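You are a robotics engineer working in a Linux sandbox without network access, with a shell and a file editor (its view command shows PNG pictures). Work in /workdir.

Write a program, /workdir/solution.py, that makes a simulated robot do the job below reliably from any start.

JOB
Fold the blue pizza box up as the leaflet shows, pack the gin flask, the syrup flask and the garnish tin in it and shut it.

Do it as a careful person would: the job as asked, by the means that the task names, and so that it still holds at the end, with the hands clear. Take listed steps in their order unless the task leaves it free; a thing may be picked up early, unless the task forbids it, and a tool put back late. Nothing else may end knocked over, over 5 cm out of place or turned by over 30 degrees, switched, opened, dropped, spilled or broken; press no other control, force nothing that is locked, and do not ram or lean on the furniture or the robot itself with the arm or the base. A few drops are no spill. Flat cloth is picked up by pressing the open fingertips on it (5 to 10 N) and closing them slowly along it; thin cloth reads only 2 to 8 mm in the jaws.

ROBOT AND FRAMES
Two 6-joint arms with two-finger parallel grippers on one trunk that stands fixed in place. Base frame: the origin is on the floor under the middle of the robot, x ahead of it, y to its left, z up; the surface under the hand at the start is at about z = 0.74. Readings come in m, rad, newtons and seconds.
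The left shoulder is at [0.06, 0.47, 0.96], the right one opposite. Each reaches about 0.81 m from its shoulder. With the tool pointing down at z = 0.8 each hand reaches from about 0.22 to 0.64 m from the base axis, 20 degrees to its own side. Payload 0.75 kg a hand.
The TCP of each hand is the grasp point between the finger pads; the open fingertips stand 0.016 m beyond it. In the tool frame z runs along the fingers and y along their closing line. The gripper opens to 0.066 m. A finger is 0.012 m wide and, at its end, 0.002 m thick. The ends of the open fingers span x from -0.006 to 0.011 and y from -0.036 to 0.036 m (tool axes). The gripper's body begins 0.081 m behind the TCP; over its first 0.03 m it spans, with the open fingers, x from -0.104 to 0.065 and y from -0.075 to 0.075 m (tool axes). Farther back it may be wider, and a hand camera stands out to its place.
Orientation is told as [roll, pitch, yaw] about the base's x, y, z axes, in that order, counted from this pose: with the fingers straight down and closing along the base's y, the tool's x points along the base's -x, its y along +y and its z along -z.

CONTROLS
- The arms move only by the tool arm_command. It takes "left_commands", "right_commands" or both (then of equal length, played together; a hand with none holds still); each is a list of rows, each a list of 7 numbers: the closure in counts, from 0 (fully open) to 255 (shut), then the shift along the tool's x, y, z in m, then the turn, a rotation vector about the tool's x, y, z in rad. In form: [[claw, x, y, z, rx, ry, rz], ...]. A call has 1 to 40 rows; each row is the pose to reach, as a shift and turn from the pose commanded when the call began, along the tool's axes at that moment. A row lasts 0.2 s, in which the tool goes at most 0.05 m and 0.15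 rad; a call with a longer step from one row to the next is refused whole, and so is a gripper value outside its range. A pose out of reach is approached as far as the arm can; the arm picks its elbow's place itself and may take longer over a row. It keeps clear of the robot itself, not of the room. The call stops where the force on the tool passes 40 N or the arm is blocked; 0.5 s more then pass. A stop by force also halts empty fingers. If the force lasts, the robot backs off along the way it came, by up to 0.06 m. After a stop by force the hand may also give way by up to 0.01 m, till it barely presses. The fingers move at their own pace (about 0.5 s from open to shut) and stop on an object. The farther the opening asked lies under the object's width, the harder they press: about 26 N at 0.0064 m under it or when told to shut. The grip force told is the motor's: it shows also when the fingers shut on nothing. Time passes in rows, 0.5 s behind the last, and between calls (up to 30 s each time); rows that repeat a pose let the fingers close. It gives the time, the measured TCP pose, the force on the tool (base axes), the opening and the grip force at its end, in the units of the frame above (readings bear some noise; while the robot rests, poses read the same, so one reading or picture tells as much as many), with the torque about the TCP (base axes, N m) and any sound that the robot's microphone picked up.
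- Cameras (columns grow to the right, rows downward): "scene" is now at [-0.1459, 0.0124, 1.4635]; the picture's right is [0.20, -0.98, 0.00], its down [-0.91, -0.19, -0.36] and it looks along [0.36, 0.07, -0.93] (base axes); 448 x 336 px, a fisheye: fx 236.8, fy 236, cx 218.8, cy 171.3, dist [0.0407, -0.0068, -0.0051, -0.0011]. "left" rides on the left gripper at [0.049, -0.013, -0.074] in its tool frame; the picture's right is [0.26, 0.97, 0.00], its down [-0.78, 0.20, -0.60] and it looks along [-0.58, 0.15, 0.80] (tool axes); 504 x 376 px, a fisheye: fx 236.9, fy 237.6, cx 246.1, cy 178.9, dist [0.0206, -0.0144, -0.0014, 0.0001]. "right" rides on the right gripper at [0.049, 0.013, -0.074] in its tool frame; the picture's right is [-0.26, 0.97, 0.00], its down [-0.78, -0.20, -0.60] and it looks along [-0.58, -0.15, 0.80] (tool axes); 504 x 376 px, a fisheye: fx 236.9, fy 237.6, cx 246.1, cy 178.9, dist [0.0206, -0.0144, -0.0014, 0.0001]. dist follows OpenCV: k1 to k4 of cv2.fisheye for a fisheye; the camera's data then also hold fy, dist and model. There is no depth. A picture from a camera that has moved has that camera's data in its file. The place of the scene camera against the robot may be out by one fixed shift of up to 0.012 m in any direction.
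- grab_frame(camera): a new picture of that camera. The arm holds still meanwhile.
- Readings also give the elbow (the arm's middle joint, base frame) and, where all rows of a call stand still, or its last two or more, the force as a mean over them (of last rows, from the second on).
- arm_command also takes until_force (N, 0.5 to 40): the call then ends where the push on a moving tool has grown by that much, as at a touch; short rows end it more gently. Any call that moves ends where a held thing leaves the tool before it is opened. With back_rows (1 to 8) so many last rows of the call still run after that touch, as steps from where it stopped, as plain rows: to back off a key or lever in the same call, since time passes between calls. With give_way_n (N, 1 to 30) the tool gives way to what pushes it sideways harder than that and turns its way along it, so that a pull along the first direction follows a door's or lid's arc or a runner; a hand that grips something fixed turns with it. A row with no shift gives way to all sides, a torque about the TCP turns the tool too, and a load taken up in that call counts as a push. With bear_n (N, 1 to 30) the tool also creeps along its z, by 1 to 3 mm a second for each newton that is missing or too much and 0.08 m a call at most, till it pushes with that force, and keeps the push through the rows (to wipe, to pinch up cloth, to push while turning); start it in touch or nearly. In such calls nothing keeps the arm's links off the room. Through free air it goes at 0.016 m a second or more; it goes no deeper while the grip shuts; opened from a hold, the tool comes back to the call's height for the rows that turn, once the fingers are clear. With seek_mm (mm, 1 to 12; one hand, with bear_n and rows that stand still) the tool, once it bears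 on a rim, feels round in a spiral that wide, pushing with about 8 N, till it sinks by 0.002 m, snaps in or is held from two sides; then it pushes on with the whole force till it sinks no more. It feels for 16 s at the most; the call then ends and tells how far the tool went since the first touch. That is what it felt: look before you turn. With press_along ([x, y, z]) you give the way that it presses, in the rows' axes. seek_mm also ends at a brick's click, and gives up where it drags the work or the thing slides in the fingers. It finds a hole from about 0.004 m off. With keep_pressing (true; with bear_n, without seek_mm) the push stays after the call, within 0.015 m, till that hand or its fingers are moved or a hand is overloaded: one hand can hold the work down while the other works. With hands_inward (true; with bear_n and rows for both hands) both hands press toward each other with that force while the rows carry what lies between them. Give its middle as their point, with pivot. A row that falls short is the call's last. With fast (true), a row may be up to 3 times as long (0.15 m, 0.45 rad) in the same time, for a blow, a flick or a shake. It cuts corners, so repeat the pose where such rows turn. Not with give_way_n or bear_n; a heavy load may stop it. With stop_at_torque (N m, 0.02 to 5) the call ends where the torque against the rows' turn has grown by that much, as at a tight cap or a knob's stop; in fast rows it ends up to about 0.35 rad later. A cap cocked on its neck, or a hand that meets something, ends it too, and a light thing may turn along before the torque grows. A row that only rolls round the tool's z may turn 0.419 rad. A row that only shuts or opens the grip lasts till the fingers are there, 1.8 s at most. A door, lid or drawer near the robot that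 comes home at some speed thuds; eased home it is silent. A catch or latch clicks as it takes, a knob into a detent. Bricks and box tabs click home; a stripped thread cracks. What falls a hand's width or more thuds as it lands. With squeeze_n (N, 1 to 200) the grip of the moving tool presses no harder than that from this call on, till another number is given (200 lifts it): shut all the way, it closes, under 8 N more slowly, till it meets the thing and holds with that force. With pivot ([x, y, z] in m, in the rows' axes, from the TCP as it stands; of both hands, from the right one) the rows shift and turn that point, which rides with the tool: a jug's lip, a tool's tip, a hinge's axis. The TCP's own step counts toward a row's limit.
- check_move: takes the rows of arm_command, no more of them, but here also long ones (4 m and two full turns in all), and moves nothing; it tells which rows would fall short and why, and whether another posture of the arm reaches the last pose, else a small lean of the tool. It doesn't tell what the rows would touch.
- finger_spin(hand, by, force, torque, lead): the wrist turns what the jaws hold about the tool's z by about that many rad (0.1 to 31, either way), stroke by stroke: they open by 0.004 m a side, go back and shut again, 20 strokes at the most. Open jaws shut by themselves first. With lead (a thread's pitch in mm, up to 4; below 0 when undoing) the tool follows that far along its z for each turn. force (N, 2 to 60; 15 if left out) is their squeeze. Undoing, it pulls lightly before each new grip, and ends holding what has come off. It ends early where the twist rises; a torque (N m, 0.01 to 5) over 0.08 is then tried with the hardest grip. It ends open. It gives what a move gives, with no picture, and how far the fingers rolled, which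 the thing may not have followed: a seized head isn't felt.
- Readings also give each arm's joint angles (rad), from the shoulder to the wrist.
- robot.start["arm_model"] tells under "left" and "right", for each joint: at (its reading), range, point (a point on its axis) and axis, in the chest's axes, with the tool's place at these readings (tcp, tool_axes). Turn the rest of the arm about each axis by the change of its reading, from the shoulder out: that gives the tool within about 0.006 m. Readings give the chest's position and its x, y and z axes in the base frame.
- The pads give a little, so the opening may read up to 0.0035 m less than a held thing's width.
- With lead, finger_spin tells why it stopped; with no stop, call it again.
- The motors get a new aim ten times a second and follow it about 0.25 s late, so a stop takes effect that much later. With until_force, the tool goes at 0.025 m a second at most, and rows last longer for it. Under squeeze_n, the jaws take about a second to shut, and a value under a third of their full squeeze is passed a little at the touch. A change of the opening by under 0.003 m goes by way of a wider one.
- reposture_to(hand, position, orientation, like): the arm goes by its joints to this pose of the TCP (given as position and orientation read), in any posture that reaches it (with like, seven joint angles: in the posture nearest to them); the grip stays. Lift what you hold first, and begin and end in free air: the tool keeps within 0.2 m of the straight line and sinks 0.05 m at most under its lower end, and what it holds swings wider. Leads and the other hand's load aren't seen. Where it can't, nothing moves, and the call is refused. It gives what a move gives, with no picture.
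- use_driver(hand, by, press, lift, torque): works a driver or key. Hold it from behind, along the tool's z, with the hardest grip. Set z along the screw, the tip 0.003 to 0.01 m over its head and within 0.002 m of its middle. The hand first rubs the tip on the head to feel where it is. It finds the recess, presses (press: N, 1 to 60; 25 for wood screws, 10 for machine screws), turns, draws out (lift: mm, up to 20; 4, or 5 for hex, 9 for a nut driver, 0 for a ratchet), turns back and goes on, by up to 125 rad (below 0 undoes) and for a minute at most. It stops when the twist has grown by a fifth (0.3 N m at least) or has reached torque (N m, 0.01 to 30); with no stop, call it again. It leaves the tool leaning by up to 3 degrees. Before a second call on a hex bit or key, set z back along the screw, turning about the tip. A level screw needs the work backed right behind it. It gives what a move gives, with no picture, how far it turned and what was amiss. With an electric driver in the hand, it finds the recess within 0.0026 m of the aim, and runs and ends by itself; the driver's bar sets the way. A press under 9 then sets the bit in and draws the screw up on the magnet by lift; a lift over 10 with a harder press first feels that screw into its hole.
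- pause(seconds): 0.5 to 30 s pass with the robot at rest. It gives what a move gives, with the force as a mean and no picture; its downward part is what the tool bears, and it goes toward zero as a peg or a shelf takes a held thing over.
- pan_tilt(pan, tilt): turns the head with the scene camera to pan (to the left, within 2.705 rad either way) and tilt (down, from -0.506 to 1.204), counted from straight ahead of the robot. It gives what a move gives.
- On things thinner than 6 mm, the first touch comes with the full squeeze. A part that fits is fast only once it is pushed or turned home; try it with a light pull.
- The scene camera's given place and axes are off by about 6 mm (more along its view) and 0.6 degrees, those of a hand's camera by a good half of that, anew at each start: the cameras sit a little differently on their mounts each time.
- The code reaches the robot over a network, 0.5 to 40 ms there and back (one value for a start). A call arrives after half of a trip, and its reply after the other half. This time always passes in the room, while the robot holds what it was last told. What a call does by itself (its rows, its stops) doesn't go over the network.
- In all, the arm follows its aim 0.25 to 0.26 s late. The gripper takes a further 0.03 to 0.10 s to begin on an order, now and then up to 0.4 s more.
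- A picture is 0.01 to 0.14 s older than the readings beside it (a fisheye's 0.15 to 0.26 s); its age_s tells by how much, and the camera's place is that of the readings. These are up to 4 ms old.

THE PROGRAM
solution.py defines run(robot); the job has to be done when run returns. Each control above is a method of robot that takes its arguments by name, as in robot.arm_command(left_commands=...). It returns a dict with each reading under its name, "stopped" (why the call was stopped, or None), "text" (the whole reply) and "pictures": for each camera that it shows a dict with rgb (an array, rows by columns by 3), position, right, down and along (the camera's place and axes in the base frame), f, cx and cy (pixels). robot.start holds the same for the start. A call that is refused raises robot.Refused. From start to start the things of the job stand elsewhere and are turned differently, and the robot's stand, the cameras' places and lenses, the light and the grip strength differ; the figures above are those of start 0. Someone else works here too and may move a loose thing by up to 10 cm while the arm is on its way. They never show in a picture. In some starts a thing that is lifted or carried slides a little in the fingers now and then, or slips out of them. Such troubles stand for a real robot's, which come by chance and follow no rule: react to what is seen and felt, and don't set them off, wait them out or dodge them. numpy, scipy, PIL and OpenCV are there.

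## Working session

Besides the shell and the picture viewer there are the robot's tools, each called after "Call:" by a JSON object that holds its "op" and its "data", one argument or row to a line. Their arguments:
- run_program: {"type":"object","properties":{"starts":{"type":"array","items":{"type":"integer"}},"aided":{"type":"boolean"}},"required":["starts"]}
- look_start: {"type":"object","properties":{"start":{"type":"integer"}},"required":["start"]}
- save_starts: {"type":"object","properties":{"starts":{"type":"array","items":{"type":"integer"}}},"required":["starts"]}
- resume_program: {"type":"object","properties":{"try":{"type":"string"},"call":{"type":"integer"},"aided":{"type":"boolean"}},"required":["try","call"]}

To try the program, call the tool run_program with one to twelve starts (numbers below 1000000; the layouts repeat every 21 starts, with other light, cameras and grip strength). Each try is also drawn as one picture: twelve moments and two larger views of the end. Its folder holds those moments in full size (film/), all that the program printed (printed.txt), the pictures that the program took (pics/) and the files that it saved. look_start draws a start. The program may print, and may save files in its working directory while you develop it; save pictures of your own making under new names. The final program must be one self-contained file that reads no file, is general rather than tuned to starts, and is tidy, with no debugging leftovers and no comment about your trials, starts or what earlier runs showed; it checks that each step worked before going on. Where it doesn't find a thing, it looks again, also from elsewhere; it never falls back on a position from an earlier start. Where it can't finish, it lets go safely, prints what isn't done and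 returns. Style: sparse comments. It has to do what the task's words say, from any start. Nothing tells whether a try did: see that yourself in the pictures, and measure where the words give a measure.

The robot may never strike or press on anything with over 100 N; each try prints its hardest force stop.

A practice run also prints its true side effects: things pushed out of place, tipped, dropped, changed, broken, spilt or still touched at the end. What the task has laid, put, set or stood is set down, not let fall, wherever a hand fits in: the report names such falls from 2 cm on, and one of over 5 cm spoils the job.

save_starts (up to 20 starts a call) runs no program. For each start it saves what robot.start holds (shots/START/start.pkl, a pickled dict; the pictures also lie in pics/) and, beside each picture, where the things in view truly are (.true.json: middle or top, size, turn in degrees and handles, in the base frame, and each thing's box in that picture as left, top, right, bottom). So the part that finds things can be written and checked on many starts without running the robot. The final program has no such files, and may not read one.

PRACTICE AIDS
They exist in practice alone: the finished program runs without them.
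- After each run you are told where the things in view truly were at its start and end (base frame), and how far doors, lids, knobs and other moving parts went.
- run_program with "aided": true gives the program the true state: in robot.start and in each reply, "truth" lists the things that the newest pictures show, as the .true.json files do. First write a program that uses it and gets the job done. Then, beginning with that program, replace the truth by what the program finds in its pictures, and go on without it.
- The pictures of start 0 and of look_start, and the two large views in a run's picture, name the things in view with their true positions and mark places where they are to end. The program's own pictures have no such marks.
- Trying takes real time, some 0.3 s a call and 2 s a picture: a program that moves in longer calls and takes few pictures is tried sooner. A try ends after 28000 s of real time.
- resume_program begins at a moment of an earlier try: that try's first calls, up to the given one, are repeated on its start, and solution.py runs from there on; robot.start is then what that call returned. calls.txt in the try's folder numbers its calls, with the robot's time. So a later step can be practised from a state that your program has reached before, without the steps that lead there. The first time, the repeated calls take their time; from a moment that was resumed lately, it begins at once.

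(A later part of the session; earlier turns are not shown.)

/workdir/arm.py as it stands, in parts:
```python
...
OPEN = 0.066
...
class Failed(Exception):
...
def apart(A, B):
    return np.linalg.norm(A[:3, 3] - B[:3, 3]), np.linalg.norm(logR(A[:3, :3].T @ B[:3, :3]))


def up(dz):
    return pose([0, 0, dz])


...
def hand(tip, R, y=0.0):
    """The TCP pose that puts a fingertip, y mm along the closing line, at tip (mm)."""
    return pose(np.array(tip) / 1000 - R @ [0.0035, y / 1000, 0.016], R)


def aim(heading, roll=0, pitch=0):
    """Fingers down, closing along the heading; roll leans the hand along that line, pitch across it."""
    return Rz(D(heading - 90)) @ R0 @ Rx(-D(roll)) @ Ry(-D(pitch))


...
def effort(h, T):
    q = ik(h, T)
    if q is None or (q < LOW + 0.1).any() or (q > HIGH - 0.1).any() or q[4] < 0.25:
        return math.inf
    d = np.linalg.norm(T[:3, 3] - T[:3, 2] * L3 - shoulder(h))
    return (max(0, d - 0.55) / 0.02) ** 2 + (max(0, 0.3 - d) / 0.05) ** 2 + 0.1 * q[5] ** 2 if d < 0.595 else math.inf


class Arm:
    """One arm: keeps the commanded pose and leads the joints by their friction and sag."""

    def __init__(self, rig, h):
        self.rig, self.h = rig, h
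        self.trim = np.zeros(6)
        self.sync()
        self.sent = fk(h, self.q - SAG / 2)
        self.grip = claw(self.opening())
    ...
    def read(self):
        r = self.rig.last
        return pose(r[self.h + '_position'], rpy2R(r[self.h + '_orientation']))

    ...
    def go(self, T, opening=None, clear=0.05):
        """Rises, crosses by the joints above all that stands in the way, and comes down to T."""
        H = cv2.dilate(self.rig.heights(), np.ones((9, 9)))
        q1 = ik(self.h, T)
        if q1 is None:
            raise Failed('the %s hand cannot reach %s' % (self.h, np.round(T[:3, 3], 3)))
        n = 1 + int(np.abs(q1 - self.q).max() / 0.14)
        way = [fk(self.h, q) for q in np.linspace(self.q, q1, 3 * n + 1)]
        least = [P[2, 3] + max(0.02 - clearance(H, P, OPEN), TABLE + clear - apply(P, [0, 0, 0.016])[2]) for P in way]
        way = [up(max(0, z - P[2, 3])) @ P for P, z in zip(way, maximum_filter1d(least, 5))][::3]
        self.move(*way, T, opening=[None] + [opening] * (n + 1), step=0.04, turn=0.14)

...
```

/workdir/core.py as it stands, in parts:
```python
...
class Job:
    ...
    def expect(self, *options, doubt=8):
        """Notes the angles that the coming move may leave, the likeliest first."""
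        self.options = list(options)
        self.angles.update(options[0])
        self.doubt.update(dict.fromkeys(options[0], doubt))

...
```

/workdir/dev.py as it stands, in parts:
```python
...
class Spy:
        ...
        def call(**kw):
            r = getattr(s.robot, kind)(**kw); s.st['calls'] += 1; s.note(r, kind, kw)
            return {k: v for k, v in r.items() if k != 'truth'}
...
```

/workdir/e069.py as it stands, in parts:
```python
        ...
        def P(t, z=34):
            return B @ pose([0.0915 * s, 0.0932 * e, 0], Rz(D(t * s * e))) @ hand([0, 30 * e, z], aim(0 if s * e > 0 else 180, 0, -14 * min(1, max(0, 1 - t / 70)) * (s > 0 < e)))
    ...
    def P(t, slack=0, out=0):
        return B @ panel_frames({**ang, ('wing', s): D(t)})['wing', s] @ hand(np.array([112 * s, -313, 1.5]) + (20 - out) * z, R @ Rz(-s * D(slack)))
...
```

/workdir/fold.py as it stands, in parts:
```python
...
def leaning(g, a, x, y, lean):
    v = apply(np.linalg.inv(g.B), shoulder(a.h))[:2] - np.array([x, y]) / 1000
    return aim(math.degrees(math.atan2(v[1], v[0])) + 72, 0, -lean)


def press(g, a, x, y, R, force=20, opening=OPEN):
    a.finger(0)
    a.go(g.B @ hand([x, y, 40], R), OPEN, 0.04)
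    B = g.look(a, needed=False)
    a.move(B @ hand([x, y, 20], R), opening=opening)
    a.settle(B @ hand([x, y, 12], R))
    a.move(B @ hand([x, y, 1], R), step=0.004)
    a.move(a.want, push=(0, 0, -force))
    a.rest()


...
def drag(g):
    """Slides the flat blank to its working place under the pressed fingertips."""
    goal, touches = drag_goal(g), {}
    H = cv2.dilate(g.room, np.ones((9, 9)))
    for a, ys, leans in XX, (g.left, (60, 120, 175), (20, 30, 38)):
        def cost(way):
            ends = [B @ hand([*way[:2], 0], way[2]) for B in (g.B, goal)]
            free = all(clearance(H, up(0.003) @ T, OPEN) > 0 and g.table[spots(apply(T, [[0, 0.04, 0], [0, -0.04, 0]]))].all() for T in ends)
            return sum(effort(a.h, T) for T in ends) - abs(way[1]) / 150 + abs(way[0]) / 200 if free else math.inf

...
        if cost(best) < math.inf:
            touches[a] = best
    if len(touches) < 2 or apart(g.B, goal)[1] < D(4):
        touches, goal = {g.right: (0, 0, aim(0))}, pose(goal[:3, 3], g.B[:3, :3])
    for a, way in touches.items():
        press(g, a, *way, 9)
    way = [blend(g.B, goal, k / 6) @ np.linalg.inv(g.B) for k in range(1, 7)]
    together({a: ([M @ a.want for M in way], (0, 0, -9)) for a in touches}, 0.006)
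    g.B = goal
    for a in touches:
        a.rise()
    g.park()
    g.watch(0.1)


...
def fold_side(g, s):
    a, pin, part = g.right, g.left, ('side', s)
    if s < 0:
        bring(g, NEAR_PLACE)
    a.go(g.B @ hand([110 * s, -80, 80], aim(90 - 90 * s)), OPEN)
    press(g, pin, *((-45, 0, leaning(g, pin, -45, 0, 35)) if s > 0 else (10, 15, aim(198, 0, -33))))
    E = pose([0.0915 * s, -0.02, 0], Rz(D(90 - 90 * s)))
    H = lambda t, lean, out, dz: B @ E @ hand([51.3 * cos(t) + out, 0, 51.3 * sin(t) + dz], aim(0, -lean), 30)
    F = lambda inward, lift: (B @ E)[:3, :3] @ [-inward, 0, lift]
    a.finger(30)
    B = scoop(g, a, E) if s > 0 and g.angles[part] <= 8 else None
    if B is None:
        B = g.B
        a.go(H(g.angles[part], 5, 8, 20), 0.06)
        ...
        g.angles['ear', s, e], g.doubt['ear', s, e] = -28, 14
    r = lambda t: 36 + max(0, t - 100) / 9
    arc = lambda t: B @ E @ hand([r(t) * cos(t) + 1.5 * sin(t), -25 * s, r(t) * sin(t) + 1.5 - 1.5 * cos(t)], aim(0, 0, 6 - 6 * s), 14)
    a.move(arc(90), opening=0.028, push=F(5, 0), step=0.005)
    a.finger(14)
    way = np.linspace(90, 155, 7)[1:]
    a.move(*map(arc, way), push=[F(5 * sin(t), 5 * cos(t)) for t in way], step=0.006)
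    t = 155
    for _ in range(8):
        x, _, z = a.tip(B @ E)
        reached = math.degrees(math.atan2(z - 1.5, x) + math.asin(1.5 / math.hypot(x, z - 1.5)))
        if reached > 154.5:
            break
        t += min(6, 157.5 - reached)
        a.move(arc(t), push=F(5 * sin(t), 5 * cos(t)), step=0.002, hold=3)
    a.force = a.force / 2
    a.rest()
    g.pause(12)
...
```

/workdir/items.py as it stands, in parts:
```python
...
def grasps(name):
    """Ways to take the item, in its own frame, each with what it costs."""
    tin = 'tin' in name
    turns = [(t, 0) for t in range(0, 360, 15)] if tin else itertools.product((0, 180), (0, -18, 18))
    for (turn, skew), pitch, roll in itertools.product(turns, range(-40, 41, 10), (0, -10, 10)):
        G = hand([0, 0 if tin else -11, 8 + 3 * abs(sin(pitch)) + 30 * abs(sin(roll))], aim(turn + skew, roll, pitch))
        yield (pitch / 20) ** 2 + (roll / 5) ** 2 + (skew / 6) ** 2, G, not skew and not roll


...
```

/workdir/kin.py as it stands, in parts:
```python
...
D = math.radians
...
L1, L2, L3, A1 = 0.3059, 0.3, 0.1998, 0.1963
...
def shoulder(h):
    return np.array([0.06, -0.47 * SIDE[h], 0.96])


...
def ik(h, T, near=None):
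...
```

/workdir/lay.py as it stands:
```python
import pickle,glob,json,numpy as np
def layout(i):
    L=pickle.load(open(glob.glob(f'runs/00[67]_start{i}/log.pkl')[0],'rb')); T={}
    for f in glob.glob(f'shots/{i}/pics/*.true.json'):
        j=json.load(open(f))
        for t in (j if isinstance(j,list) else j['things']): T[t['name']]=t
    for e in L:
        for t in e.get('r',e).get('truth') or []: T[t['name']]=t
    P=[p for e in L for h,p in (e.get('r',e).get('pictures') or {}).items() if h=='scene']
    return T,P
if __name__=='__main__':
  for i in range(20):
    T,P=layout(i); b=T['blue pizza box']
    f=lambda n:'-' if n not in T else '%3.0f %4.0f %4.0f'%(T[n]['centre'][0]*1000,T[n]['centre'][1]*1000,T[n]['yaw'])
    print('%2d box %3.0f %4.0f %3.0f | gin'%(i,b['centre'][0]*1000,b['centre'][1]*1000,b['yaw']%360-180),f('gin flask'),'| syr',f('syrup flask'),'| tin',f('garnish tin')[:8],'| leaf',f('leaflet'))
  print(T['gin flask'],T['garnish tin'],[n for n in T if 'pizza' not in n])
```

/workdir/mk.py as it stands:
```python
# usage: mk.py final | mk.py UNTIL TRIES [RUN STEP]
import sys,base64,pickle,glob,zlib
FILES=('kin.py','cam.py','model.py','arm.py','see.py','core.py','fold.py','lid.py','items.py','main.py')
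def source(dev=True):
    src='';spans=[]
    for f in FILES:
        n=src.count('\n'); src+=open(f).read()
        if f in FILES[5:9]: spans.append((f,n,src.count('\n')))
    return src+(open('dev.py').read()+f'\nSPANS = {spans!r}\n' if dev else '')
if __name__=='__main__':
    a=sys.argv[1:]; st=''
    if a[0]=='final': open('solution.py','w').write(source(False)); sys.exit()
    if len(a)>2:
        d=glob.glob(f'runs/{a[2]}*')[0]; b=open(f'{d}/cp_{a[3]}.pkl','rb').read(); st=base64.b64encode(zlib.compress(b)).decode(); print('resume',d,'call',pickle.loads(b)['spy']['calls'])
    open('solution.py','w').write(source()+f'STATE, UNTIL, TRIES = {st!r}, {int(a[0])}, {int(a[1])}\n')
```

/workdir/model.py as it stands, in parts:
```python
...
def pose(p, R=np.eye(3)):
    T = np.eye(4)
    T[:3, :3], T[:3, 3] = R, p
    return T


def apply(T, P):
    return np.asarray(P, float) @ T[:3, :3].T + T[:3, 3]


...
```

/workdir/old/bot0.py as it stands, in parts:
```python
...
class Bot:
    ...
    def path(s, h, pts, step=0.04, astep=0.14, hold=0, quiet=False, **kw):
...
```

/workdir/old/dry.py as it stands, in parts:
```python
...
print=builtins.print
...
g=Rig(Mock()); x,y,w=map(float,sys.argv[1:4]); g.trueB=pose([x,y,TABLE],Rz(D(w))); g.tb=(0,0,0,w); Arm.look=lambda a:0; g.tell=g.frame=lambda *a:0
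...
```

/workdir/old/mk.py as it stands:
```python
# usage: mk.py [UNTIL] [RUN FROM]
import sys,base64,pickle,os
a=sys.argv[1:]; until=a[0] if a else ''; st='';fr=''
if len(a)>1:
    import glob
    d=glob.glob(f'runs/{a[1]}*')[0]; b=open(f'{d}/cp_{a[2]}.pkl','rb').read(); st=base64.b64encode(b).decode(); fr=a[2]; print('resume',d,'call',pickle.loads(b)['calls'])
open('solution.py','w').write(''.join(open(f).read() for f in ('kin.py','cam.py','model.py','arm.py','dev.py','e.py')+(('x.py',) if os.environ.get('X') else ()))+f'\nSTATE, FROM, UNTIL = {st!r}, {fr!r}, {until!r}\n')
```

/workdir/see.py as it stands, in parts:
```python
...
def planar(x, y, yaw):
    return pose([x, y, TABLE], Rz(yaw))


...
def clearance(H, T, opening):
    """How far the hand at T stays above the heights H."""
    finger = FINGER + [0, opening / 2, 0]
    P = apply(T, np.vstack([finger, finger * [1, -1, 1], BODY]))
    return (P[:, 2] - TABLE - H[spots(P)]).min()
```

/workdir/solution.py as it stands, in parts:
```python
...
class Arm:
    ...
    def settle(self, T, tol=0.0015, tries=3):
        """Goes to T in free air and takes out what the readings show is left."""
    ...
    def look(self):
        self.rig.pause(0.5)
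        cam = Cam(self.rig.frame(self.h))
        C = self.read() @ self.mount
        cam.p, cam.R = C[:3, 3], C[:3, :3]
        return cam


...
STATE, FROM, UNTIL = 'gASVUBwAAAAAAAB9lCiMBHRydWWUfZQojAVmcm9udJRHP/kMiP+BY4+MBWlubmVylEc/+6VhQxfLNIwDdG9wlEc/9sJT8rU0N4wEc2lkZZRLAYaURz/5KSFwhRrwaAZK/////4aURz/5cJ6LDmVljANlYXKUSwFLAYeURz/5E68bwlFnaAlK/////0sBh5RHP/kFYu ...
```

```bash
cd /workdir && python3 - <<'E'
s=open('fold.py').read()
s=s.replace("""        best = min([(x, y, leaning(g, a, x, y, lean) if lean else aim(0)) for x in (-45, 0, 45) for y in ys for lean in leans], key=cost)
""","""        best = min([(x, y, R) for x in (-45, 0, 45) for y in ys for lean in leans
                    for R in ([leaning(g, a, x, y, lean)] if lean else [aim(0), aim(180)])], key=cost)
""").replace("(g.right, (-40, -120, -180, -240), (0,))","XX").replace("(-40, -120, -180, -240), (0,))","(-40, -120, -180, -240), (0,))")
s=s.replace("        if cost(best) < math.inf:\n","        print(a.h, best[:2], cost(best))\n        if cost(best) < math.inf:\n")
open('fold.py','w').write(s)
E
python3 dry.py 0 5 9 13 18 -u 2 2>&1 | cut -c1-200
```

```text
0
Traceback (most recent call last):
  File "/workdir/dry.py", line 43, in <module>
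    if not done(g): step(g)
                    ~~~~^^^
  File "<string>", line 1607, in <lambda>
  File "<string>", line 974, in drag
NameError: name 'XX' is not defined
```

```bash
cd /workdir && sed -i 's/for a, ys, leans in XX,/for a, ys, leans in (g.right, (-40, -120, -180, -240), (0,)),/' fold.py && python3 dry.py 0 5 9 13 18 -u 2 2>&1 | cut -c1-200
```

```text
0
right (0, -180) -1.0958531435285357
left (-45, 60) inf
    FAILED drag:56 the right hand cannot reach [ 0.4 -0.1  0.8]
   t 15 calls 8 cpu 0 {'press:22<drag:54 wrist': np.float64(2.97), 'press:24<drag:54 wrist': np.float64(2.97), 'press:25<drag:54 wrist': np.float64(2.97), 'press:26<drag:54 wrist': np.float64(2.97), '
5
right (45, -240) -1.043763132741875
left (-45, 60) inf
right (0, -180) -1.0163743325945465
left (-45, 60) inf
right (0, -180) -1.0163743325945465
left (-45, 60) inf
   NOT DONE lay the blank ready
   t 117 calls 61 cpu 1 {}
9
right (45, -240) -1.07662302371269
left (-45, 60) inf
right (0, -180) -1.0030414174350981
left (-45, 60) inf
right (0, -180) -1.0030414174350981
left (-45, 60) inf
   NOT DONE lay the blank ready
   t 91 calls 50 cpu 1 {}
13
right (0, -240) -1.1753667543852184
left (-45, 60) inf
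right (45, -240) -1.1235658215564386
left (-45, 60) inf
right (45, -240) -1.1235658215564386
left (-45, 60) inf
   NOT DONE lay the blank ready
   t 75 calls 40 cpu 1 {}
18
right (0, -40) -0.20059852602065387
left (-45, 60) inf
    FAILED drag:56 the right hand cannot reach [ 0.4 -0.2  0.8]
   t 114 calls 53 cpu 2 {'park:45 far': 606}
```

```bash
cd /workdir && cat > v/s.py <<'E'
import sys; sys.path.insert(0,'.')
from mk import source
exec(source(False)); np.set_printoptions(precision=2,suppress=True)
class G: pass
g=G(); a=G(); a.h='left'
for yaw in (-37,-5,29):
  g.B=planar(.38,-.14,D(yaw))
  for off in (72,90,108,-72,-90,-108):
    v = apply(np.linalg.inv(g.B), shoulder('left'))[:2] - np.array([0, 120]) / 1000
    R=aim(math.degrees(math.atan2(v[1], v[0])) + off, 0, -30*np.sign(off))
    T=g.B@hand([0,120,0],R); print(yaw,off,ik('left',T),effort('left',T))
E
python3 v/s.py
```

```text
-37 72 [0.86 0.99 1.11 0.34 0.58 2.52] 0.6347934319185558
-37 90 [ 0.92  0.96  1.16 -0.    0.5  -3.14] inf
-37 108 [ 0.98  0.99  1.11 -0.34  0.58 -2.52] 0.634793431918555
-37 -72 [ 0.98  1.    1.07 -0.33  0.6   0.6 ] 0.03594693058251384
-37 -90 [ 0.92  0.98  1.12 -0.    0.52  0.  ] 7.399537178715703e-32
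-37 -108 [ 0.86  1.    1.07  0.33  0.6  -0.6 ] 0.03594693058251371
-5 72 [0.91 0.82 1.46 0.49 0.41 2.35] 0.5526440896567627
-5 90 [0.98 0.8  1.5  0.   0.32 3.14] inf
-5 108 [ 1.05  0.82  1.46 -0.49  0.41 -2.35] 0.5526440896567629
-5 -72 [ 1.04  0.83  1.43 -0.46  0.43  0.76] 0.05730795967761476
-5 -90 [ 0.98  0.81  1.47  0.    0.34 -0.  ] 1.0188365889572852e-33
-5 -108 [ 0.91  0.83  1.43  0.46  0.43 -0.76] 0.0573079596776147
29 72 [1.02 0.76 1.58 0.57 0.36 2.26] 0.5098375127965703
29 90 [ 1.09  0.75  1.62 -0.    0.25 -3.14] inf
29 108 [ 1.17  0.76  1.58 -0.57  0.36 -2.26] 0.5098375127965699
29 -72 [ 1.16  0.77  1.56 -0.54  0.37  0.84] 0.07091616563215228
29 -90 [ 1.09  0.75  1.59 -0.    0.28  0.  ] 4.936136202592264e-34
29 -108 [ 1.02  0.77  1.56  0.54  0.37 -0.84] 0.07091616563215229
```

```bash
cd /workdir && python3 - <<'E'
s=open('fold.py').read()
s=s.replace("        print(a.h, best[:2], cost(best))\n","").replace("clearance(H, up(0.003) @ T, OPEN)","clearance(H, up(0.008) @ T, OPEN)")
s=s.replace("""    if len(touches) < 2 or apart(g.B, goal)[1] < D(4):
        touches, goal = {g.right: (0, 0, aim(0))}, pose(goal[:3, 3], g.B[:3, :3])
""","""    if g.right not in touches:
        raise Failed('the blank is out of reach')
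    if len(touches) < 2 or apart(g.B, goal)[1] < D(4):
        touches, goal = {g.right: touches[g.right]}, pose(goal[:3, 3], g.B[:3, :3])
""")
open('fold.py','w').write(s)
s=open('items.py').read()
s=s.replace("(0, -18, 18))","(0, -12, 12, -24, 24))").replace("range(-40, 41, 10), (0, -10, 10))","range(-40, 51, 10), (0, -12, 12))")
open('items.py','w').write(s)
E
python3 dry.py 0 5 6 8 9 13 15 17 18 -u 3 -v 2>&1 | sed 's/np.float64//g; s/garnish //; s/ flask//' | tr '\n' '|' | sed 's/|\([0-9]\)/\n\1/g; s/  */ /g'
```

```text
0| FAILED drag:57 the left hand cannot reach [0.4 0. 0.8]| t 24 calls 14 cpu 0 {}
5| left syrup [441. 144.] lean 30| left gin [563. 118.] lean 20| right tin [280. 127.] lean 30| NOT DONE lay the blank ready| t 181 calls 93 cpu 2 {}
6| left syrup [406. 204.] lean 40| left gin [328. 166.] lean 0| t 154 calls 73 cpu 1 {}
8| left syrup [458. 129.] lean 10| left gin [549. 123.] lean 40| left tin [271. 125.] lean 10| t 148 calls 74 cpu 1 {}
9| left syrup [452. 126.] lean 10| left tin [339. 157.] lean 0| NOT DONE lay the blank ready| t 154 calls 82 cpu 1 {}
13| left gin [485. 166.] lean 20| t 128 calls 62 cpu 1 {}
15| right syrup [326. 41.] lean 32| left syrup [519. 144.] lean 10| left gin [427. 129.] lean 0| right tin [277. 127.] lean 20| t 181 calls 86 cpu 2 {}
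17| left gin [376. 145.] lean 0| left tin [454. 174.] lean 10| t 146 calls 72 cpu 1 {}
18| left syrup [402. 129.] lean 0| left gin [267. 130.] lean 10| right tin [377. 55.] lean 40| left tin [508. 142.] lean 0| FAILED drag:57 the left hand cannot reach [0.4 0. 0.8]| t 141 calls 68 cpu 2 {'park:45 far': 606}|
```

```bash
cd /workdir && python3 - <<'E'
s=open('fold.py').read()
s=s.replace("""    return aim(math.degrees(math.atan2(v[1], v[0])) + 72, 0, -lean)""","""    return aim(math.degrees(math.atan2(v[1], v[0])) - math.copysign(72, lean), 0, lean)""")
s=s.replace("leaning(g, pin, -45, 0, 35)","leaning(g, pin, -45, 0, -35)")
open('fold.py','w').write(s)
s=open('arm.py').read()
s=s.replace("way = [up(max(0, z - P[2, 3])) @ P for P","way = [drawn_in(self.h, up(max(0, z - P[2, 3])) @ P) for P")
s=s.replace('''class Arm:''','''def drawn_in(h, T):
    w = T[:3, 3] - T[:3, 2] * L3 - shoulder(h)
    k = min(1, math.sqrt(max(0.0, 0.597 ** 2 - w[2] ** 2)) / math.hypot(*w[:2]))
    return pose(w * [k - 1, k - 1, 0]) @ T


class Arm:''')
open('arm.py','w').write(s)
E
python3 dry.py $(seq 0 19) -u 3 2>&1 | sed 's/np.float64//g; s/garnish //; s/ flask//' | tr '\n' '|' | sed 's/|\([0-9]\)/\n\1/g; s/  */ /g'; python3 mk.py 6 2
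```

```text
0| t 109 calls 51 cpu 1 {}
1| t 128 calls 62 cpu 1 {}
2| t 149 calls 74 cpu 2 {}
3| t 111 calls 54 cpu 1 {'scoop:139<fold_side:166 room': -7}
4| t 149 calls 72 cpu 1 {}
5| t 165 calls 83 cpu 2 {}
6| t 152 calls 73 cpu 1 {}
7| t 133 calls 62 cpu 1 {}
8| t 148 calls 74 cpu 2 {}
9| t 138 calls 72 cpu 1 {}
10| t 107 calls 54 cpu 1 {}
11| t 140 calls 65 cpu 1 {}
12| t 123 calls 62 cpu 1 {}
13| t 124 calls 62 cpu 1 {}
14| t 145 calls 72 cpu 1 {}
15| t 181 calls 86 cpu 2 {}
16| t 145 calls 72 cpu 1 {}
17| t 144 calls 72 cpu 1 {}
18| t 223 calls 105 cpu 3 {'park:45 far': 597}
19| t 127 calls 62 cpu 1 {}|
```

Call:
{"op": "run_program", "data": {
  "starts": [0],
  "aided": true
}}

```text
start 0: the program ran to its end; ended at 445 s after 220 calls; force stops 0; side effects: none; picture: runs/070_start0/film.png
truly, at the start (base frame, m): blue pizza box middle [0.417, -0.132, 0.741], turned 143.0 degrees; gin flask middle [0.437, 0.146, 0.751], turned 98.0 degrees; blue pizza box inside top [0.416, -0.133, 0.743], turned 143.0 degrees; syrup flask middle [0.529, 0.156, 0.751], turned -178.0 degrees; garnish tin middle [0.31, 0.158, 0.752], turned 1.0 degrees; blue pizza box back wall middle [0.344, -0.23, 0.741], turned to -0.0 degrees (shut 90.0, open 0.0); blue pizza box right side middle [0.324, -0.062, 0.741], turned to 0.0 degrees (shut 90.0, open 0.0); blue pizza box left side middle [0.511, -0.202, 0.741], turned to 0.0 degrees (shut 90.0, open 0.0); blue pizza box front wall middle [0.491, -0.034, 0.741], turned to -0.0 degrees (shut 90.0, open 0.0); blue pizza box right back ear middle [0.251, -0.159, 0.741], turned to 0.0 degrees (shut 90.0, open 0.0); blue pizza box left back ear middle [0.438, -0.3, 0.741], turned to 0.0 degrees (shut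 90.0, open 0.0); blue pizza box wall top middle [0.508, -0.011, 0.741], turned to -0.0 degrees (shut 90.0, open 0.0); blue pizza box right front ear middle [0.397, 0.036, 0.741], turned to -0.0 degrees (shut 90.0, open 0.0); blue pizza box left front ear middle [0.584, -0.104, 0.741], turned to -0.0 degrees (shut 90.0, open 0.0); blue pizza box inner wall middle [0.525, 0.012, 0.741], turned to -0.0 degrees (shut 90.0, open 0.0); blue pizza box lid middle [0.274, -0.323, 0.741], turned to -0.0 degrees (shut 90.0, open 0.0)
truly, at the end (base frame, m): blue pizza box middle [0.376, -0.122, 0.742], turned -176.0 degrees; gin flask middle [0.437, 0.146, 0.751], turned 98.0 degrees; blue pizza box inside top [0.376, -0.124, 0.743], turned -176.0 degrees; garnish tin middle [0.31, 0.158, 0.752], turned 1.0 degrees; blue pizza box inner wall middle [0.364, 0.057, 0.741], turned to 0.1 degrees (shut 90.0, open 0.0); blue pizza box wall top middle [0.366, 0.029, 0.742], turned to -0.1 degrees (shut 90.0, open 0.0); blue pizza box right back ear middle [0.319, -0.221, 0.767], turned to 86.5 degrees (shut 90.0, open 0.0); blue pizza box front wall middle [0.368, 0.0, 0.742], turned to 0.0 degrees (shut 90.0, open 0.0); blue pizza box right front ear middle [0.307, -0.031, 0.767], turned to 86.2 degrees (shut 90.0, open 0.0); blue pizza box left front ear middle [0.433, -0.022, 0.769], turned to 83.4 degrees (shut 90.0, open 0.0); blue pizza box back wall middle [0.384, -0.244, 0.742], turned to -0.0 degrees (shut 90.0, open 0.0); blue pizza box right side middle [0.285, -0.128, 0.767], turned to 90.6 degrees (shut 90.0, open 0.0); blue pizza box left back ear middle [0.446, -0.212, 0.769], turned to 87.5 degrees (shut 90.0, open 0.0); blue pizza box lid middle [0.392, -0.361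, 0.741], turned to 0.0 degrees (shut 90.0, open 0.0); blue pizza box right lid wing middle [0.285, -0.372, 0.742], turned to 1.2 degrees (shut 90.0, open 0.0); blue pizza box left side middle [0.468, -0.116, 0.767], turned to 86.8 degrees (shut 90.0, open 0.0)
truly, parts that move: blue pizza box back wall turns from 90 (shut) to 0 (open) degrees: -0 at the start, -0.7 to 13.3 on the way, -0 at the end; blue pizza box right side turns from 90 (shut) to 0 (open) degrees: 0 at the start, 0 to 155.1 on the way, 90.6 at the end; blue pizza box left side turns from 90 (shut) to 0 (open) degrees: 0 at the start, 0 to 145.7 on the way, 86.8 at the end; blue pizza box front wall turns from 90 (shut) to 0 (open) degrees: -0 at the start, -4.2 to 1.8 on the way, 0 at the end; blue pizza box right back ear turns from 90 (shut) to 0 (open) degrees: 0 at the start, -59.8 to 145.4 on the way, 86.5 at the end; blue pizza box left back ear turns from 90 (shut) to 0 (open) degrees: 0 at the start, -26.5 to 147.1 on the way, 87.5 at the end; blue pizza box wall top turns from 90 (shut) to 0 (open) degrees: -0 at the start, -0.1 to 1.2 on the way, -0.1 at the end; blue pizza box right front ear turns from 90 (shut) to 0 (open) degrees: -0 at the start, -59.8 to 145.1 on the way, 86.2 at the end
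```

```bash
cd /workdir
cut -c1-190 runs/070*/out.txt
```

```text
#0  box=417,-132,-37,0 gin=437,146,98,0,11 syr=529,156,-178,0,11 gar=310,158,1,0,12
-- 0 find the blank: call 0 t 0
#1 park:45<find_things:131 l[-374 224 348] o66 f0.1
#2 park:45<find_things:131 r[36 -335 326] o66 f0.1
#8 find_things:142 r[3 -36 134] o66 f0.0
   see #10 find_things:143 131/132 odd2 local[5 -1 -1] world[6 0] -1 
#11 park:45<find_things:147 r[36 -335 327] o66 f0.2
   see #13 watch:93<survey:98 131/167 odd1 local[6 -1 0] world[6 -1] 0 
   items #14 survey:102<find_things:149 gin[8 1 2] syr[3 0 -2] gar[0 1 0]
-- 1 lay the blank ready: call 14 t 19
#15 press:22<drag:55 r[54 -235 43] o66 f0.1
   see #17 look:81<press:23 131/130 odd1 local[1 -1 1] world[3 -1] -0 
#18 press:24<drag:55 r[47 -239 25] o66 f0.1
#19 press:25<drag:55 r[46 -239 17] o66 f0.0
#20 press:25<drag:55 r[46 -242 13] o66 f0.0
#21 press:26<drag:55 r[46 -240 3] o66 f0.2
#22 press:27<drag:55 r[47 -240 3] o66 f0.1
#23 press:28<drag:55 r[47 -240 3] o66 f0.1
#24 press:22<drag:55 l[2 173 39] o66 f0.1
   see #26 look:81<press:23 80/80 odd0 local[3 3 -1] world[3 1] 0 
#27 press:24<drag:55 l[-3 175 17] o66 f0.1
#28 press:25<drag:55 l[-2 176 10] o66 f0.0
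#29 press:25<drag:55 l[0 181 10] o66 f0.1
#30 press:25<drag:55 l[1 180 10] o66 f0.1
#31 press:25<drag:55 l[-1 176 8] o66 f0.1
#32 press:26<drag:55 l[2 175 6] o66 f0.1
#33 press:27<drag:55 l[2 175 5] o66 f0.1
#34 press:28<drag:55 l[2 175 5] o66 f0.0
#35 drag:57 l[-14 177 5] o66 f0.2 r[48 -241 3] o65 f0.2 box=366,-142,-8,0
#36 drag:60 r[52 -241 32] o66 f0.1
#37 drag:60 l[-13 176 30] o66 f0.1
#38 park:45<drag:61 l[-159 395 351] o66 f0.0
#39 park:45<drag:61 r[-82 -295 326] o66 f0.0
   see #40 watch:93<drag:62 155/163 odd1 local[4 -2 0] world[4 -2] 1 
-- 2 fold up the far side: call 40 t 58
#41 fold_side:160 r[114 -81 75] o66 f0.1
#42 press:22<fold_side:161 l[-40 -4 41] o66 f0.1
   see #44 look:81<press:23 122/133 odd2 local[3 3 0] world[3 1] 0 
#45 press:24<fold_side:161 l[-43 2 21] o66 f0.0
#46 press:25<fold_side:161 l[-44 3 11] o66 f0.0
#47 press:25<fold_side:161 l[-42 2 11] o66 f0.1
#48 press:25<fold_side:161 l[-45 5 9] o66 f0.1
#49 press:25<fold_side:161 l[-41 2 15] o66 f0.0
#50 press:26<fold_side:161 l[-40 -1 9] o66 f0.1
#51 press:27<fold_side:161 l[-41 0 6] o66 f0.2
#52 press:28<fold_side:161 l[-41 0 6] o66 f0.0
#53 scoop:129<fold_side:166 r[150 -19 22] o60 f0.1
#54 scoop:130<fold_side:166 r[149 -19 4] o60 f0.0
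#55 scoop:130<fold_side:166 r[154 -17 12] o60 f0.1
   see #57 look:81<scoop:131 103/105 odd1 local[-1 -2 -2] world[1 0] 0 
#58 scoop:134<fold_side:166 r[150 -24 1] o61 f1.7
#59 scoop:137<fold_side:166 r[141 -22 1] o61 f2.6
#60 scoop:138<fold_side:166 r[141 -22 1] o61 f2.9 box=363,-140,-7,0
#61 scoop:139<fold_side:166 r[150 -23 0] o59 f0.1
#62 scoop:137<fold_side:166 r[142 -23 1] o61 f2.9
#63 scoop:138<fold_side:166 r[142 -23 1] o61 f2.0 s+=1.1
#64 scoop:139<fold_side:166 r[151 -23 0] o59 f0.1
#65 scoop:140<fold_side:166 r[142 -22 1] o61 f3.8
#66 scoop:143<fold_side:166 r[141 -20 1] o61 f3.1
#67 scoop:143<fold_side:166 r[140 -20 5] o62 f4.0 s+=5 box=360,-141,-8,0
#68 scoop:143<fold_side:166 r[140 -20 10] o62 f5.2 s+=11
#69 scoop:143<fold_side:166 r[140 -21 12] o62 f5.0 s+=13 box=356,-142,-8,0
#70 scoop:143<fold_side:166 r[138 -19 19] o62 f4.6 s+=22
#71 scoop:143<fold_side:166 r[133 -20 28] o61 f3.7 s+=34
#72 scoop:149<fold_side:166 r[120 -20 42] o61 f2.9 s+=56
#73 fold_side:179 r[121 -37 42] o29 f1.9 s+=76
#74 fold_side:182 r[70 -40 29] o29 f1.3 s+=129
#75 fold_side:190 r[69 -40 25] o29 f1.0 s+=137 e+-=-4 e++=-4
#76 fold_side:190 r[69 -40 22] o28 f1.0 s+=140 e+-=-11 e++=-11
#77 fold_side:190 r[68 -40 21] o28 f0.4 s+=143 e+-=-19 e++=-19
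#78 fold_side:190 r[68 -40 20] o28 f0.2 e+-=-22 e++=-22
#79 fold_side:190 r[68 -39 19] o28 f0.1 s+=146 e+-=-26 e++=-26
#80 fold_side:192 r[68 -39 19] o28 f1.0
#82 fold_side:194 r[113 -41 37] o28 f0.1 s+=86 e+-=-12 e++=-12
#83 fold_side:195 r[113 -41 82] o28 f0.1
#84 fold_side:196 l[-36 -3 34] o66 f0.1 box=354,-137,-9,0
#85 park:45<fold_side:197 l[-162 387 354] o66 f0.0
#86 fold_side:198 r[101 -19 92] o66 f0.1
   see #88 look:81<fold_side:199 153/156 odd5 local[3 -1 0] world[7 -4] 1 s+:89(86) e++:-28(-12)
-- 3 crease the near side: call 88 t 144
#89 park:45<survey:97 r[-65 -286 332] o66 f0.1
   see #90 watch:93<survey:98 152/174 odd0 local[4 -2 0] world[4 -2] 1 e++:-22(-12)
   items #91 survey:102 gin[8 1 2] syr[3 0 -2] gar[0 1 0]
#92 take_wall:69<crack:96 r[104 -49 77] o40 f0.0
   see #94 look:81<take_wall:70 136/138 odd2 local[1 0 0] world[2 -2] 1 e++:-22(-12)
#95 take_wall:71<crack:96 r[96 -50 27] o40 f0.1
#96 take_wall:72<crack:96 r[92 -50 26] o2 f26.5 s+=89 box=357,-138,-9,0
#97 slide:79<crack:97 r[92 -51 26] o2 f26.0 box=417,-115,-8,0
#98 press:22<crack:100 l[-109 13 46] o66 f0.0
   see #100 look:81<press:23 121/121 odd1 local[-1 1 0] world[-2 1] 1 e++:-22(-12)
#101 press:24<crack:100 l[-105 18 25] o3 f0.1
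#102 press:25<crack:100 l[-105 17 18] o3 f0.0
#103 press:25<crack:100 l[-107 23 10] o3 f0.1
#104 press:25<crack:100 l[-106 20 13] o3 f0.0
#105 press:25<crack:100 l[-106 19 13] o3 f0.1
#106 press:26<crack:100 l[-105 18 6] o4 f0.4
#107 press:27<crack:100 l[-105 18 5] o4 f0.5
#108 press:28<crack:100 l[-105 18 5] o4 f0.5
#109 crack:108 r[59 -51 143] o2 f25.7 back=13 s-=40 s+=73 box=395,-111,-9,41
#111 crack:110 r[83 -51 81] o2 f26.0 back=4 s-=18 s+=82 front=1.8 box=412,-114,-9,18
#112 crack:111 l[-96 19 70] o3 f0.1 back=1.1 s+=84 box=409,-112,-9,16
#113 park:45<crack:112 l[-206 358 353] o66 f0.0
#114 crack:113 r[91 -50 27] o2 f25.4 back=-0.7 s+=90 box=417,-115,-8,0
#115 crack:117 r[92 -51 27] o30 f0.1 s+=86
#116 crack:118 r[91 -52 73] o30 f0.0
#117 crack:119 r[-113 -18 72] o66 f0.1 w-=1.4
#118 crack:119 r[-118 -19 73] o66 f0.0
   see #120 look:81<crack:120 111/112 odd1 local[0 0 -2] world[-1 -1] -0 e++:-22(-12) s-:17(17)
-- 4 fold up the near side: call 120 t 210
#121 fold_side:160 r[-108 -79 84] o66 f0.1
#122 press:22<fold_side:161 l[8 13 40] o66 f0.0
   see #124 look:81<press:23 109/133 odd3 local[0 2 3] world[0 1] -0 e++:-22(-12)
#125 press:24<fold_side:161 l[7 15 23] o66 f0.1
#126 press:25<fold_side:161 l[7 15 14] o66 f0.0
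#127 press:25<fold_side:161 l[11 18 11] o66 f0.2
#128 press:25<fold_side:161 l[10 19 13] o66 f0.0
#129 press:25<fold_side:161 l[11 15 19] o66 f0.1
#130 press:26<fold_side:161 l[12 13 12] o66 f0.0
#131 press:27<fold_side:161 l[11 15 6] o66 f0.0 front=0.6
#132 press:28<fold_side:161 l[11 15 7] o66 f0.1
#133 fold_side:169 r[-144 -21 37] o60 f0.0
   see #135 look:81<fold_side:170 99/108 odd1 local[0 0 -2] world[0 0] -0 e++:-22(-12)
#136 fold_side:172 r[-137 -16 5] o61 f2.3
#137 fold_side:173 r[-100 -18 40] o61 f1.7 s-=79
#138 fold_side:179 r[-104 -39 42] o28 f1.7 s-=96
#139 fold_side:182 r[-62 -40 31] o29 f3.9 s-=136 e--=-2.1 e-+=-2.1 box=423,-106,-3,0
#140 fold_side:190 r[-59 -40 27] o29 f3.2 back=0.3 s-=144 e--=-17 e-+=-17
#141 fold_side:190 r[-55 -40 21] o28 f1.7 s-=154 e--=-54 e-+=-54
#142 fold_side:192 r[-55 -40 21] o28 f1.4 e--=-59 e-+=-59
#144 fold_side:194 r[-104 -42 35] o28 f0.0 s-=93 e--=-33 e-+=-33
#145 fold_side:195 r[-104 -41 82] o28 f0.0
#146 fold_side:196 l[14 7 34] o66 f0.0 box=415,-104,-3,0
#147 park:45<fold_side:197 l[-180 367 353] o66 f0.1
#148 fold_side:198 r[-78 -20 92] o66 f0.0
   see #150 look:81<fold_side:199 209/212 odd10 local[3 1 -2] world[3 -6] -4 e++:-22(-12) s-:90(92) e--:-28(-33)
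-- 5 turn the ears in: call 150 t 270
#151 take_wall:69<bring:86 r[85 -58 75] o40 f0.0
#152 take_wall:69<bring:86 r[95 -65 73] o40 f0.1
   see #154 look:81<take_wall:70 118/118 odd7 local[0 1 0] world[3 -1] -2 e++:-22(-12)
#155 take_wall:71<bring:86 r[97 -49 25] o40 f0.0
#156 take_wall:72<bring:86 r[92 -49 25] o2 f26.1 s+=90 box=420,-103,-3,0
#157 slide:79<bring:87 r[91 -50 25] o2 f26.2 box=365,-122,2,0
#158 bring:88<fold_ears:207 r[91 -50 25] o30 f0.1 s+=86
#159 bring:89<fold_ears:207 r[89 -51 75] o30 f0.0
#160 press:22<fold_ears:208 l[1 175 46] o66 f0.1
   see #162 look:81<press:23 163/161 odd4 local[2 1 0] world[-4 -1] -2 
#163 press:24<fold_ears:208 l[3 179 28] o66 f0.1
#164 press:25<fold_ears:208 l[2 180 18] o66 f0.1
#165 press:25<fold_ears:208 l[3 181 13] o66 f0.0
#166 press:26<fold_ears:208 l[5 182 7] o66 f0.0 box=366,-125,2,0
#167 press:27<fold_ears:208 l[6 181 6] o66 f0.0
#168 press:28<fold_ears:208 l[6 181 6] o66 f0.0
#169 fold_ears:217 r[99 121 68] o50 f0.1
   see #171 look:81<fold_ears:218 178/207 odd2 local[1 1 -1] world[-4 3] -1 
#172 fold_ears:219 r[100 122 32] o50 f0.0
#173 fold_ears:220 r[98 122 30] o2 f25.8 s+=88 e++=-7
#174 fold_ears:222 r[74 71 31] o3 f25.9 front=-1.7 e++=140 inner=1.0
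#175 fold_ears:223 s+=86 front=-4 inner=2.0
#176 fold_ears:224 r[64 93 32] o2 f25.8 s+=89 front=-2.3 top=1.2 e++=90
#177 fold_ears:225 r[65 93 31] o20 f0.0 s+=87 front=-1.3 e++=84 inner=0.5
#178 fold_ears:226 r[64 93 80] o66 f0.1
   see #180 look:81<fold_ears:227 121/136 odd1 local[-1 -2 2] world[-3 1] -1 e++:83(84)
#181 fold_ears:217 r[-99 123 70] o50 f0.1
   see #183 look:81<fold_ears:218 148/152 odd3 local[0 1 -3] world[-2 1] -1 
#184 fold_ears:219 r[-99 122 32] o50 f0.0
#185 fold_ears:220 r[-104 120 30] o2 f26.4 s-=91 front=-0.0 top=-0.0 e-+=-28
#186 fold_ears:222 r[-69 75 30] o2 f26.3 s-=89 e-+=129 box=369,-124,2,0
#187 fold_ears:222 r[-75 69 30] o2 f25.7 e-+=145
#188 fold_ears:223 front=-1.4
#189 fold_ears:224 r[-62 94 31] o2 f26.4 e-+=89
#190 fold_ears:225 r[-62 94 31] o20 f0.1 e-+=86
#191 fold_ears:226 r[-61 94 82] o66 f0.0
   see #193 look:81<fold_ears:227 233/243 odd3 local[2 0 1] world[-2 -1] -1 e-+:86(86)
#194 fold_ears:217 r[97 -126 69] o50 f0.0 front=-0.4
   see #196 look:81<fold_ears:218 143/153 odd1 local[0 -1 1] world[-1 0] -1 
#197 fold_ears:219 r[98 -126 37] o50 f0.0
#198 fold_ears:220 r[96 -126 34] o2 f26.0 e+-=-6
#199 fold_ears:222 r[73 -67 36] o2 f26.0 s+=90 e+-=146 box=372,-124,3,0
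#201 fold_ears:224 r[58 -93 35] o2 f26.0 e+-=91
#202 fold_ears:225 r[60 -96 36] o20 f0.0 s+=87 e+-=88
#203 fold_ears:226 r[62 -97 89] o66 f0.0
   see #205 look:81<fold_ears:227 86/85 odd1 local[-1 -1 1] world[-2 0] -1 e+-:88(88)
#206 fold_ears:217 r[-102 -115 74] o50 f0.0
   see #208 look:81<fold_ears:218 84/83 odd0 local[-1 0 1] world[-1 0] -1 
#209 fold_ears:219 r[-101 -119 38] o50 f0.1
#210 fold_ears:220 r[-103 -119 38] o2 f26.3 e--=-27
#211 fold_ears:222 r[-70 -75 37] o2 f26.4 s-=92 e--=130 box=376,-124,4,0
#212 fold_ears:222 r[-75 -71 37] o2 f25.5 e--=145
#214 fold_ears:224 r[-65 -93 37] o2 f25.6 e--=90
#215 fold_ears:225 r[-63 -91 38] o20 f0.1 e--=86
#216 fold_ears:226 r[-62 -92 91] o66 f0.2
   see #218 look:81<fold_ears:227 226/234 odd2 local[0 0 1] world[-1 -1] -1 e--:87(86)
#219 fold_ears:228 l[-1 183 32] o66 f0.1
-- 6 crease the front wall: call 219 t 445
END back=-0 s-=91 s+=87 front=0 e--=86 e+-=88 top=-0 e-+=86 e++=83 inner=0 lid=0 flap=0 w+=0 w-=1
```

```bash
cd /workdir && ls -l --time-style=full-iso solution.py runs/070*/ | cut -c25-100; python3 - <<'E'
s=open('fold.py').read()
s=s.replace("    a.settle(B @ hand([x, y, 12], R))\n","    a.settle(B @ hand([x, y, 12], R), 0.004)\n")
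s=s.replace("""    t = 155
    for _ in range(8):""","""    g.expect({part: 135})
    B, t = g.look(a, needed=False), 155
    g.expect({part: 92}, {part: 70}, {part: 40}, {part: 10})
    for _ in range(8):""")
open('fold.py','w').write(s)
E
python3 mk.py 13 2 070 6
```

```text
 76848 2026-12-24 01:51:23.283960748 +0000 solution.py



    4881 1970-01-01 00:00:00.000000000 +0000 calls.txt
  415877 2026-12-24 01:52:10.304070739 +0000 cp_0.pkl
  520248 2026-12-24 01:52:29.752149850 +0000 cp_1.pkl
  520275 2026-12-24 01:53:22.833782907 +0000 cp_2.pkl
  520604 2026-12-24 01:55:07.617509654 +0000 cp_3.pkl
  520645 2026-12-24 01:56:21.098774311 +0000 cp_4.pkl
  520727 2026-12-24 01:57:22.295151043 +0000 cp_5.pkl
  520646 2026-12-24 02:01:38.579798292 +0000 cp_6.pkl
    4096 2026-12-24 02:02:00.158788612 +0000 film
 1346243 1970-01-01 00:00:00.000000000 +0000 film.png
 7002730 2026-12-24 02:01:39.406787737 +0000 log.pkl
   10751 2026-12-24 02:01:39.402787736 +0000 out.txt
    4096 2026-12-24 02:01:39.397229106 +0000 pics
       0 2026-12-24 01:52:09.693979843 +0000 printed.txt
   76848 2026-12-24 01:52:09.315145122 +0000 solution.py
resume runs/070_start0 call 219
```

Call:
{"op": "resume_program", "data": {
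  "try": "070_start0",
  "call": 219,
  "aided": true
}}

```text
start 0: the program ran to its end; ended at 616 s after 93 calls; force stops 1, the hardest at 40 N; side effects: none; picture: runs/071_start0/film.png
truly, at the start (base frame, m): blue pizza box middle [0.417, -0.132, 0.741], turned 143.0 degrees; gin flask middle [0.437, 0.146, 0.751], turned 98.0 degrees; blue pizza box inside top [0.416, -0.133, 0.743], turned 143.0 degrees; syrup flask middle [0.529, 0.156, 0.751], turned -178.0 degrees; garnish tin middle [0.31, 0.158, 0.752], turned 1.0 degrees; blue pizza box back wall middle [0.344, -0.23, 0.741], turned to -0.0 degrees (shut 90.0, open 0.0); blue pizza box right side middle [0.324, -0.062, 0.741], turned to 0.0 degrees (shut 90.0, open 0.0); blue pizza box left side middle [0.511, -0.202, 0.741], turned to 0.0 degrees (shut 90.0, open 0.0); blue pizza box front wall middle [0.491, -0.034, 0.741], turned to -0.0 degrees (shut 90.0, open 0.0); blue pizza box right back ear middle [0.251, -0.159, 0.741], turned to 0.0 degrees (shut 90.0, open 0.0); blue pizza box left back ear middle [0.438, -0.3, 0.741], turned to 0.0 degrees (shut 90.0, open 0.0); blue pizza box wall top middle [0.508, -0.011, 0.741], turned to -0.0 degrees (shut 90.0, open 0.0); blue pizza box right front ear middle [0.397, 0.036, 0.741], turned to -0.0 degrees (shut 90.0, open 0.0); blue pizza box left front ear middle [0.584, -0.104, 0.741], turned to -0.0 degrees (shut 90.0, open 0.0); blue pizza box inner wall middle [0.525, 0.012, 0.741], turned to -0.0 degrees (shut 90.0, open 0.0); blue pizza box lid middle [0.274, -0.323, 0.741], turned to -0.0 degrees (shut 90.0, open 0.0)
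truly, at the end (base frame, m): blue pizza box middle [0.367, -0.121, 0.741], turned -178.0 degrees; gin flask middle [0.437, 0.146, 0.751], turned 98.0 degrees; blue pizza box inside top [0.367, -0.122, 0.743], turned -178.0 degrees; syrup flask middle [0.529, 0.156, 0.751], turned -178.0 degrees; garnish tin middle [0.31, 0.158, 0.752], turned 1.0 degrees; blue pizza box right lid wing middle [0.269, -0.368, 0.742], turned to 1.0 degrees (shut 90.0, open 0.0); blue pizza box lid flap middle [0.381, -0.472, 0.742], turned to 0.2 degrees (shut 90.0, open 0.0); blue pizza box lid middle [0.376, -0.36, 0.741], turned to -0.0 degrees (shut 90.0, open 0.0); blue pizza box right back ear middle [0.308, -0.218, 0.766], turned to 86.2 degrees (shut 90.0, open 0.0); blue pizza box back wall middle [0.372, -0.243, 0.741], turned to 0.0 degrees (shut 90.0, open 0.0); blue pizza box left lid wing middle [0.483, -0.359, 0.742], turned to 0.1 degrees (shut 90.0, open 0.0); blue pizza box left back ear middle [0.434, -0.213, 0.768], turned to 87.3 degrees (shut 90.0, open 0.0); blue pizza box wall top middle [0.363, -0.027, 0.793], turned to 79.9 degrees (shut 90.0, open 0.0); blue pizza box right side middle [0.276, -0.124, 0.767], turned to 91.4 degrees (shut 90.0, open 0.0)
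truly, parts that move: blue pizza box back wall turns from 90 (shut) to 0 (open) degrees: -0 at the start, -2.7 to 13.3 on the way, 0 at the end; blue pizza box right side turns from 90 (shut) to 0 (open) degrees: 0 at the start, 0 to 155.1 on the way, 91.4 at the end; blue pizza box left side turns from 90 (shut) to 0 (open) degrees: 0 at the start, 0 to 145.7 on the way, 88.8 at the end; blue pizza box front wall turns from 90 (shut) to 0 (open) degrees: -0 at the start, -4.2 to 90.6 on the way, 89.5 at the end; blue pizza box right back ear turns from 90 (shut) to 0 (open) degrees: 0 at the start, -59.8 to 145.4 on the way, 86.2 at the end; blue pizza box left back ear turns from 90 (shut) to 0 (open) degrees: 0 at the start, -26.5 to 147.1 on the way, 87.3 at the end; blue pizza box wall top turns from 90 (shut) to 0 (open) degrees: -0 at the start, -0.1 to 98 on the way, 79.9 at the end; blue pizza box right front ear turns from 90 (shut) to 0 (open) degrees: -0 at the start, -59.8 to 145.1 on the way, 89.6 at the end
```

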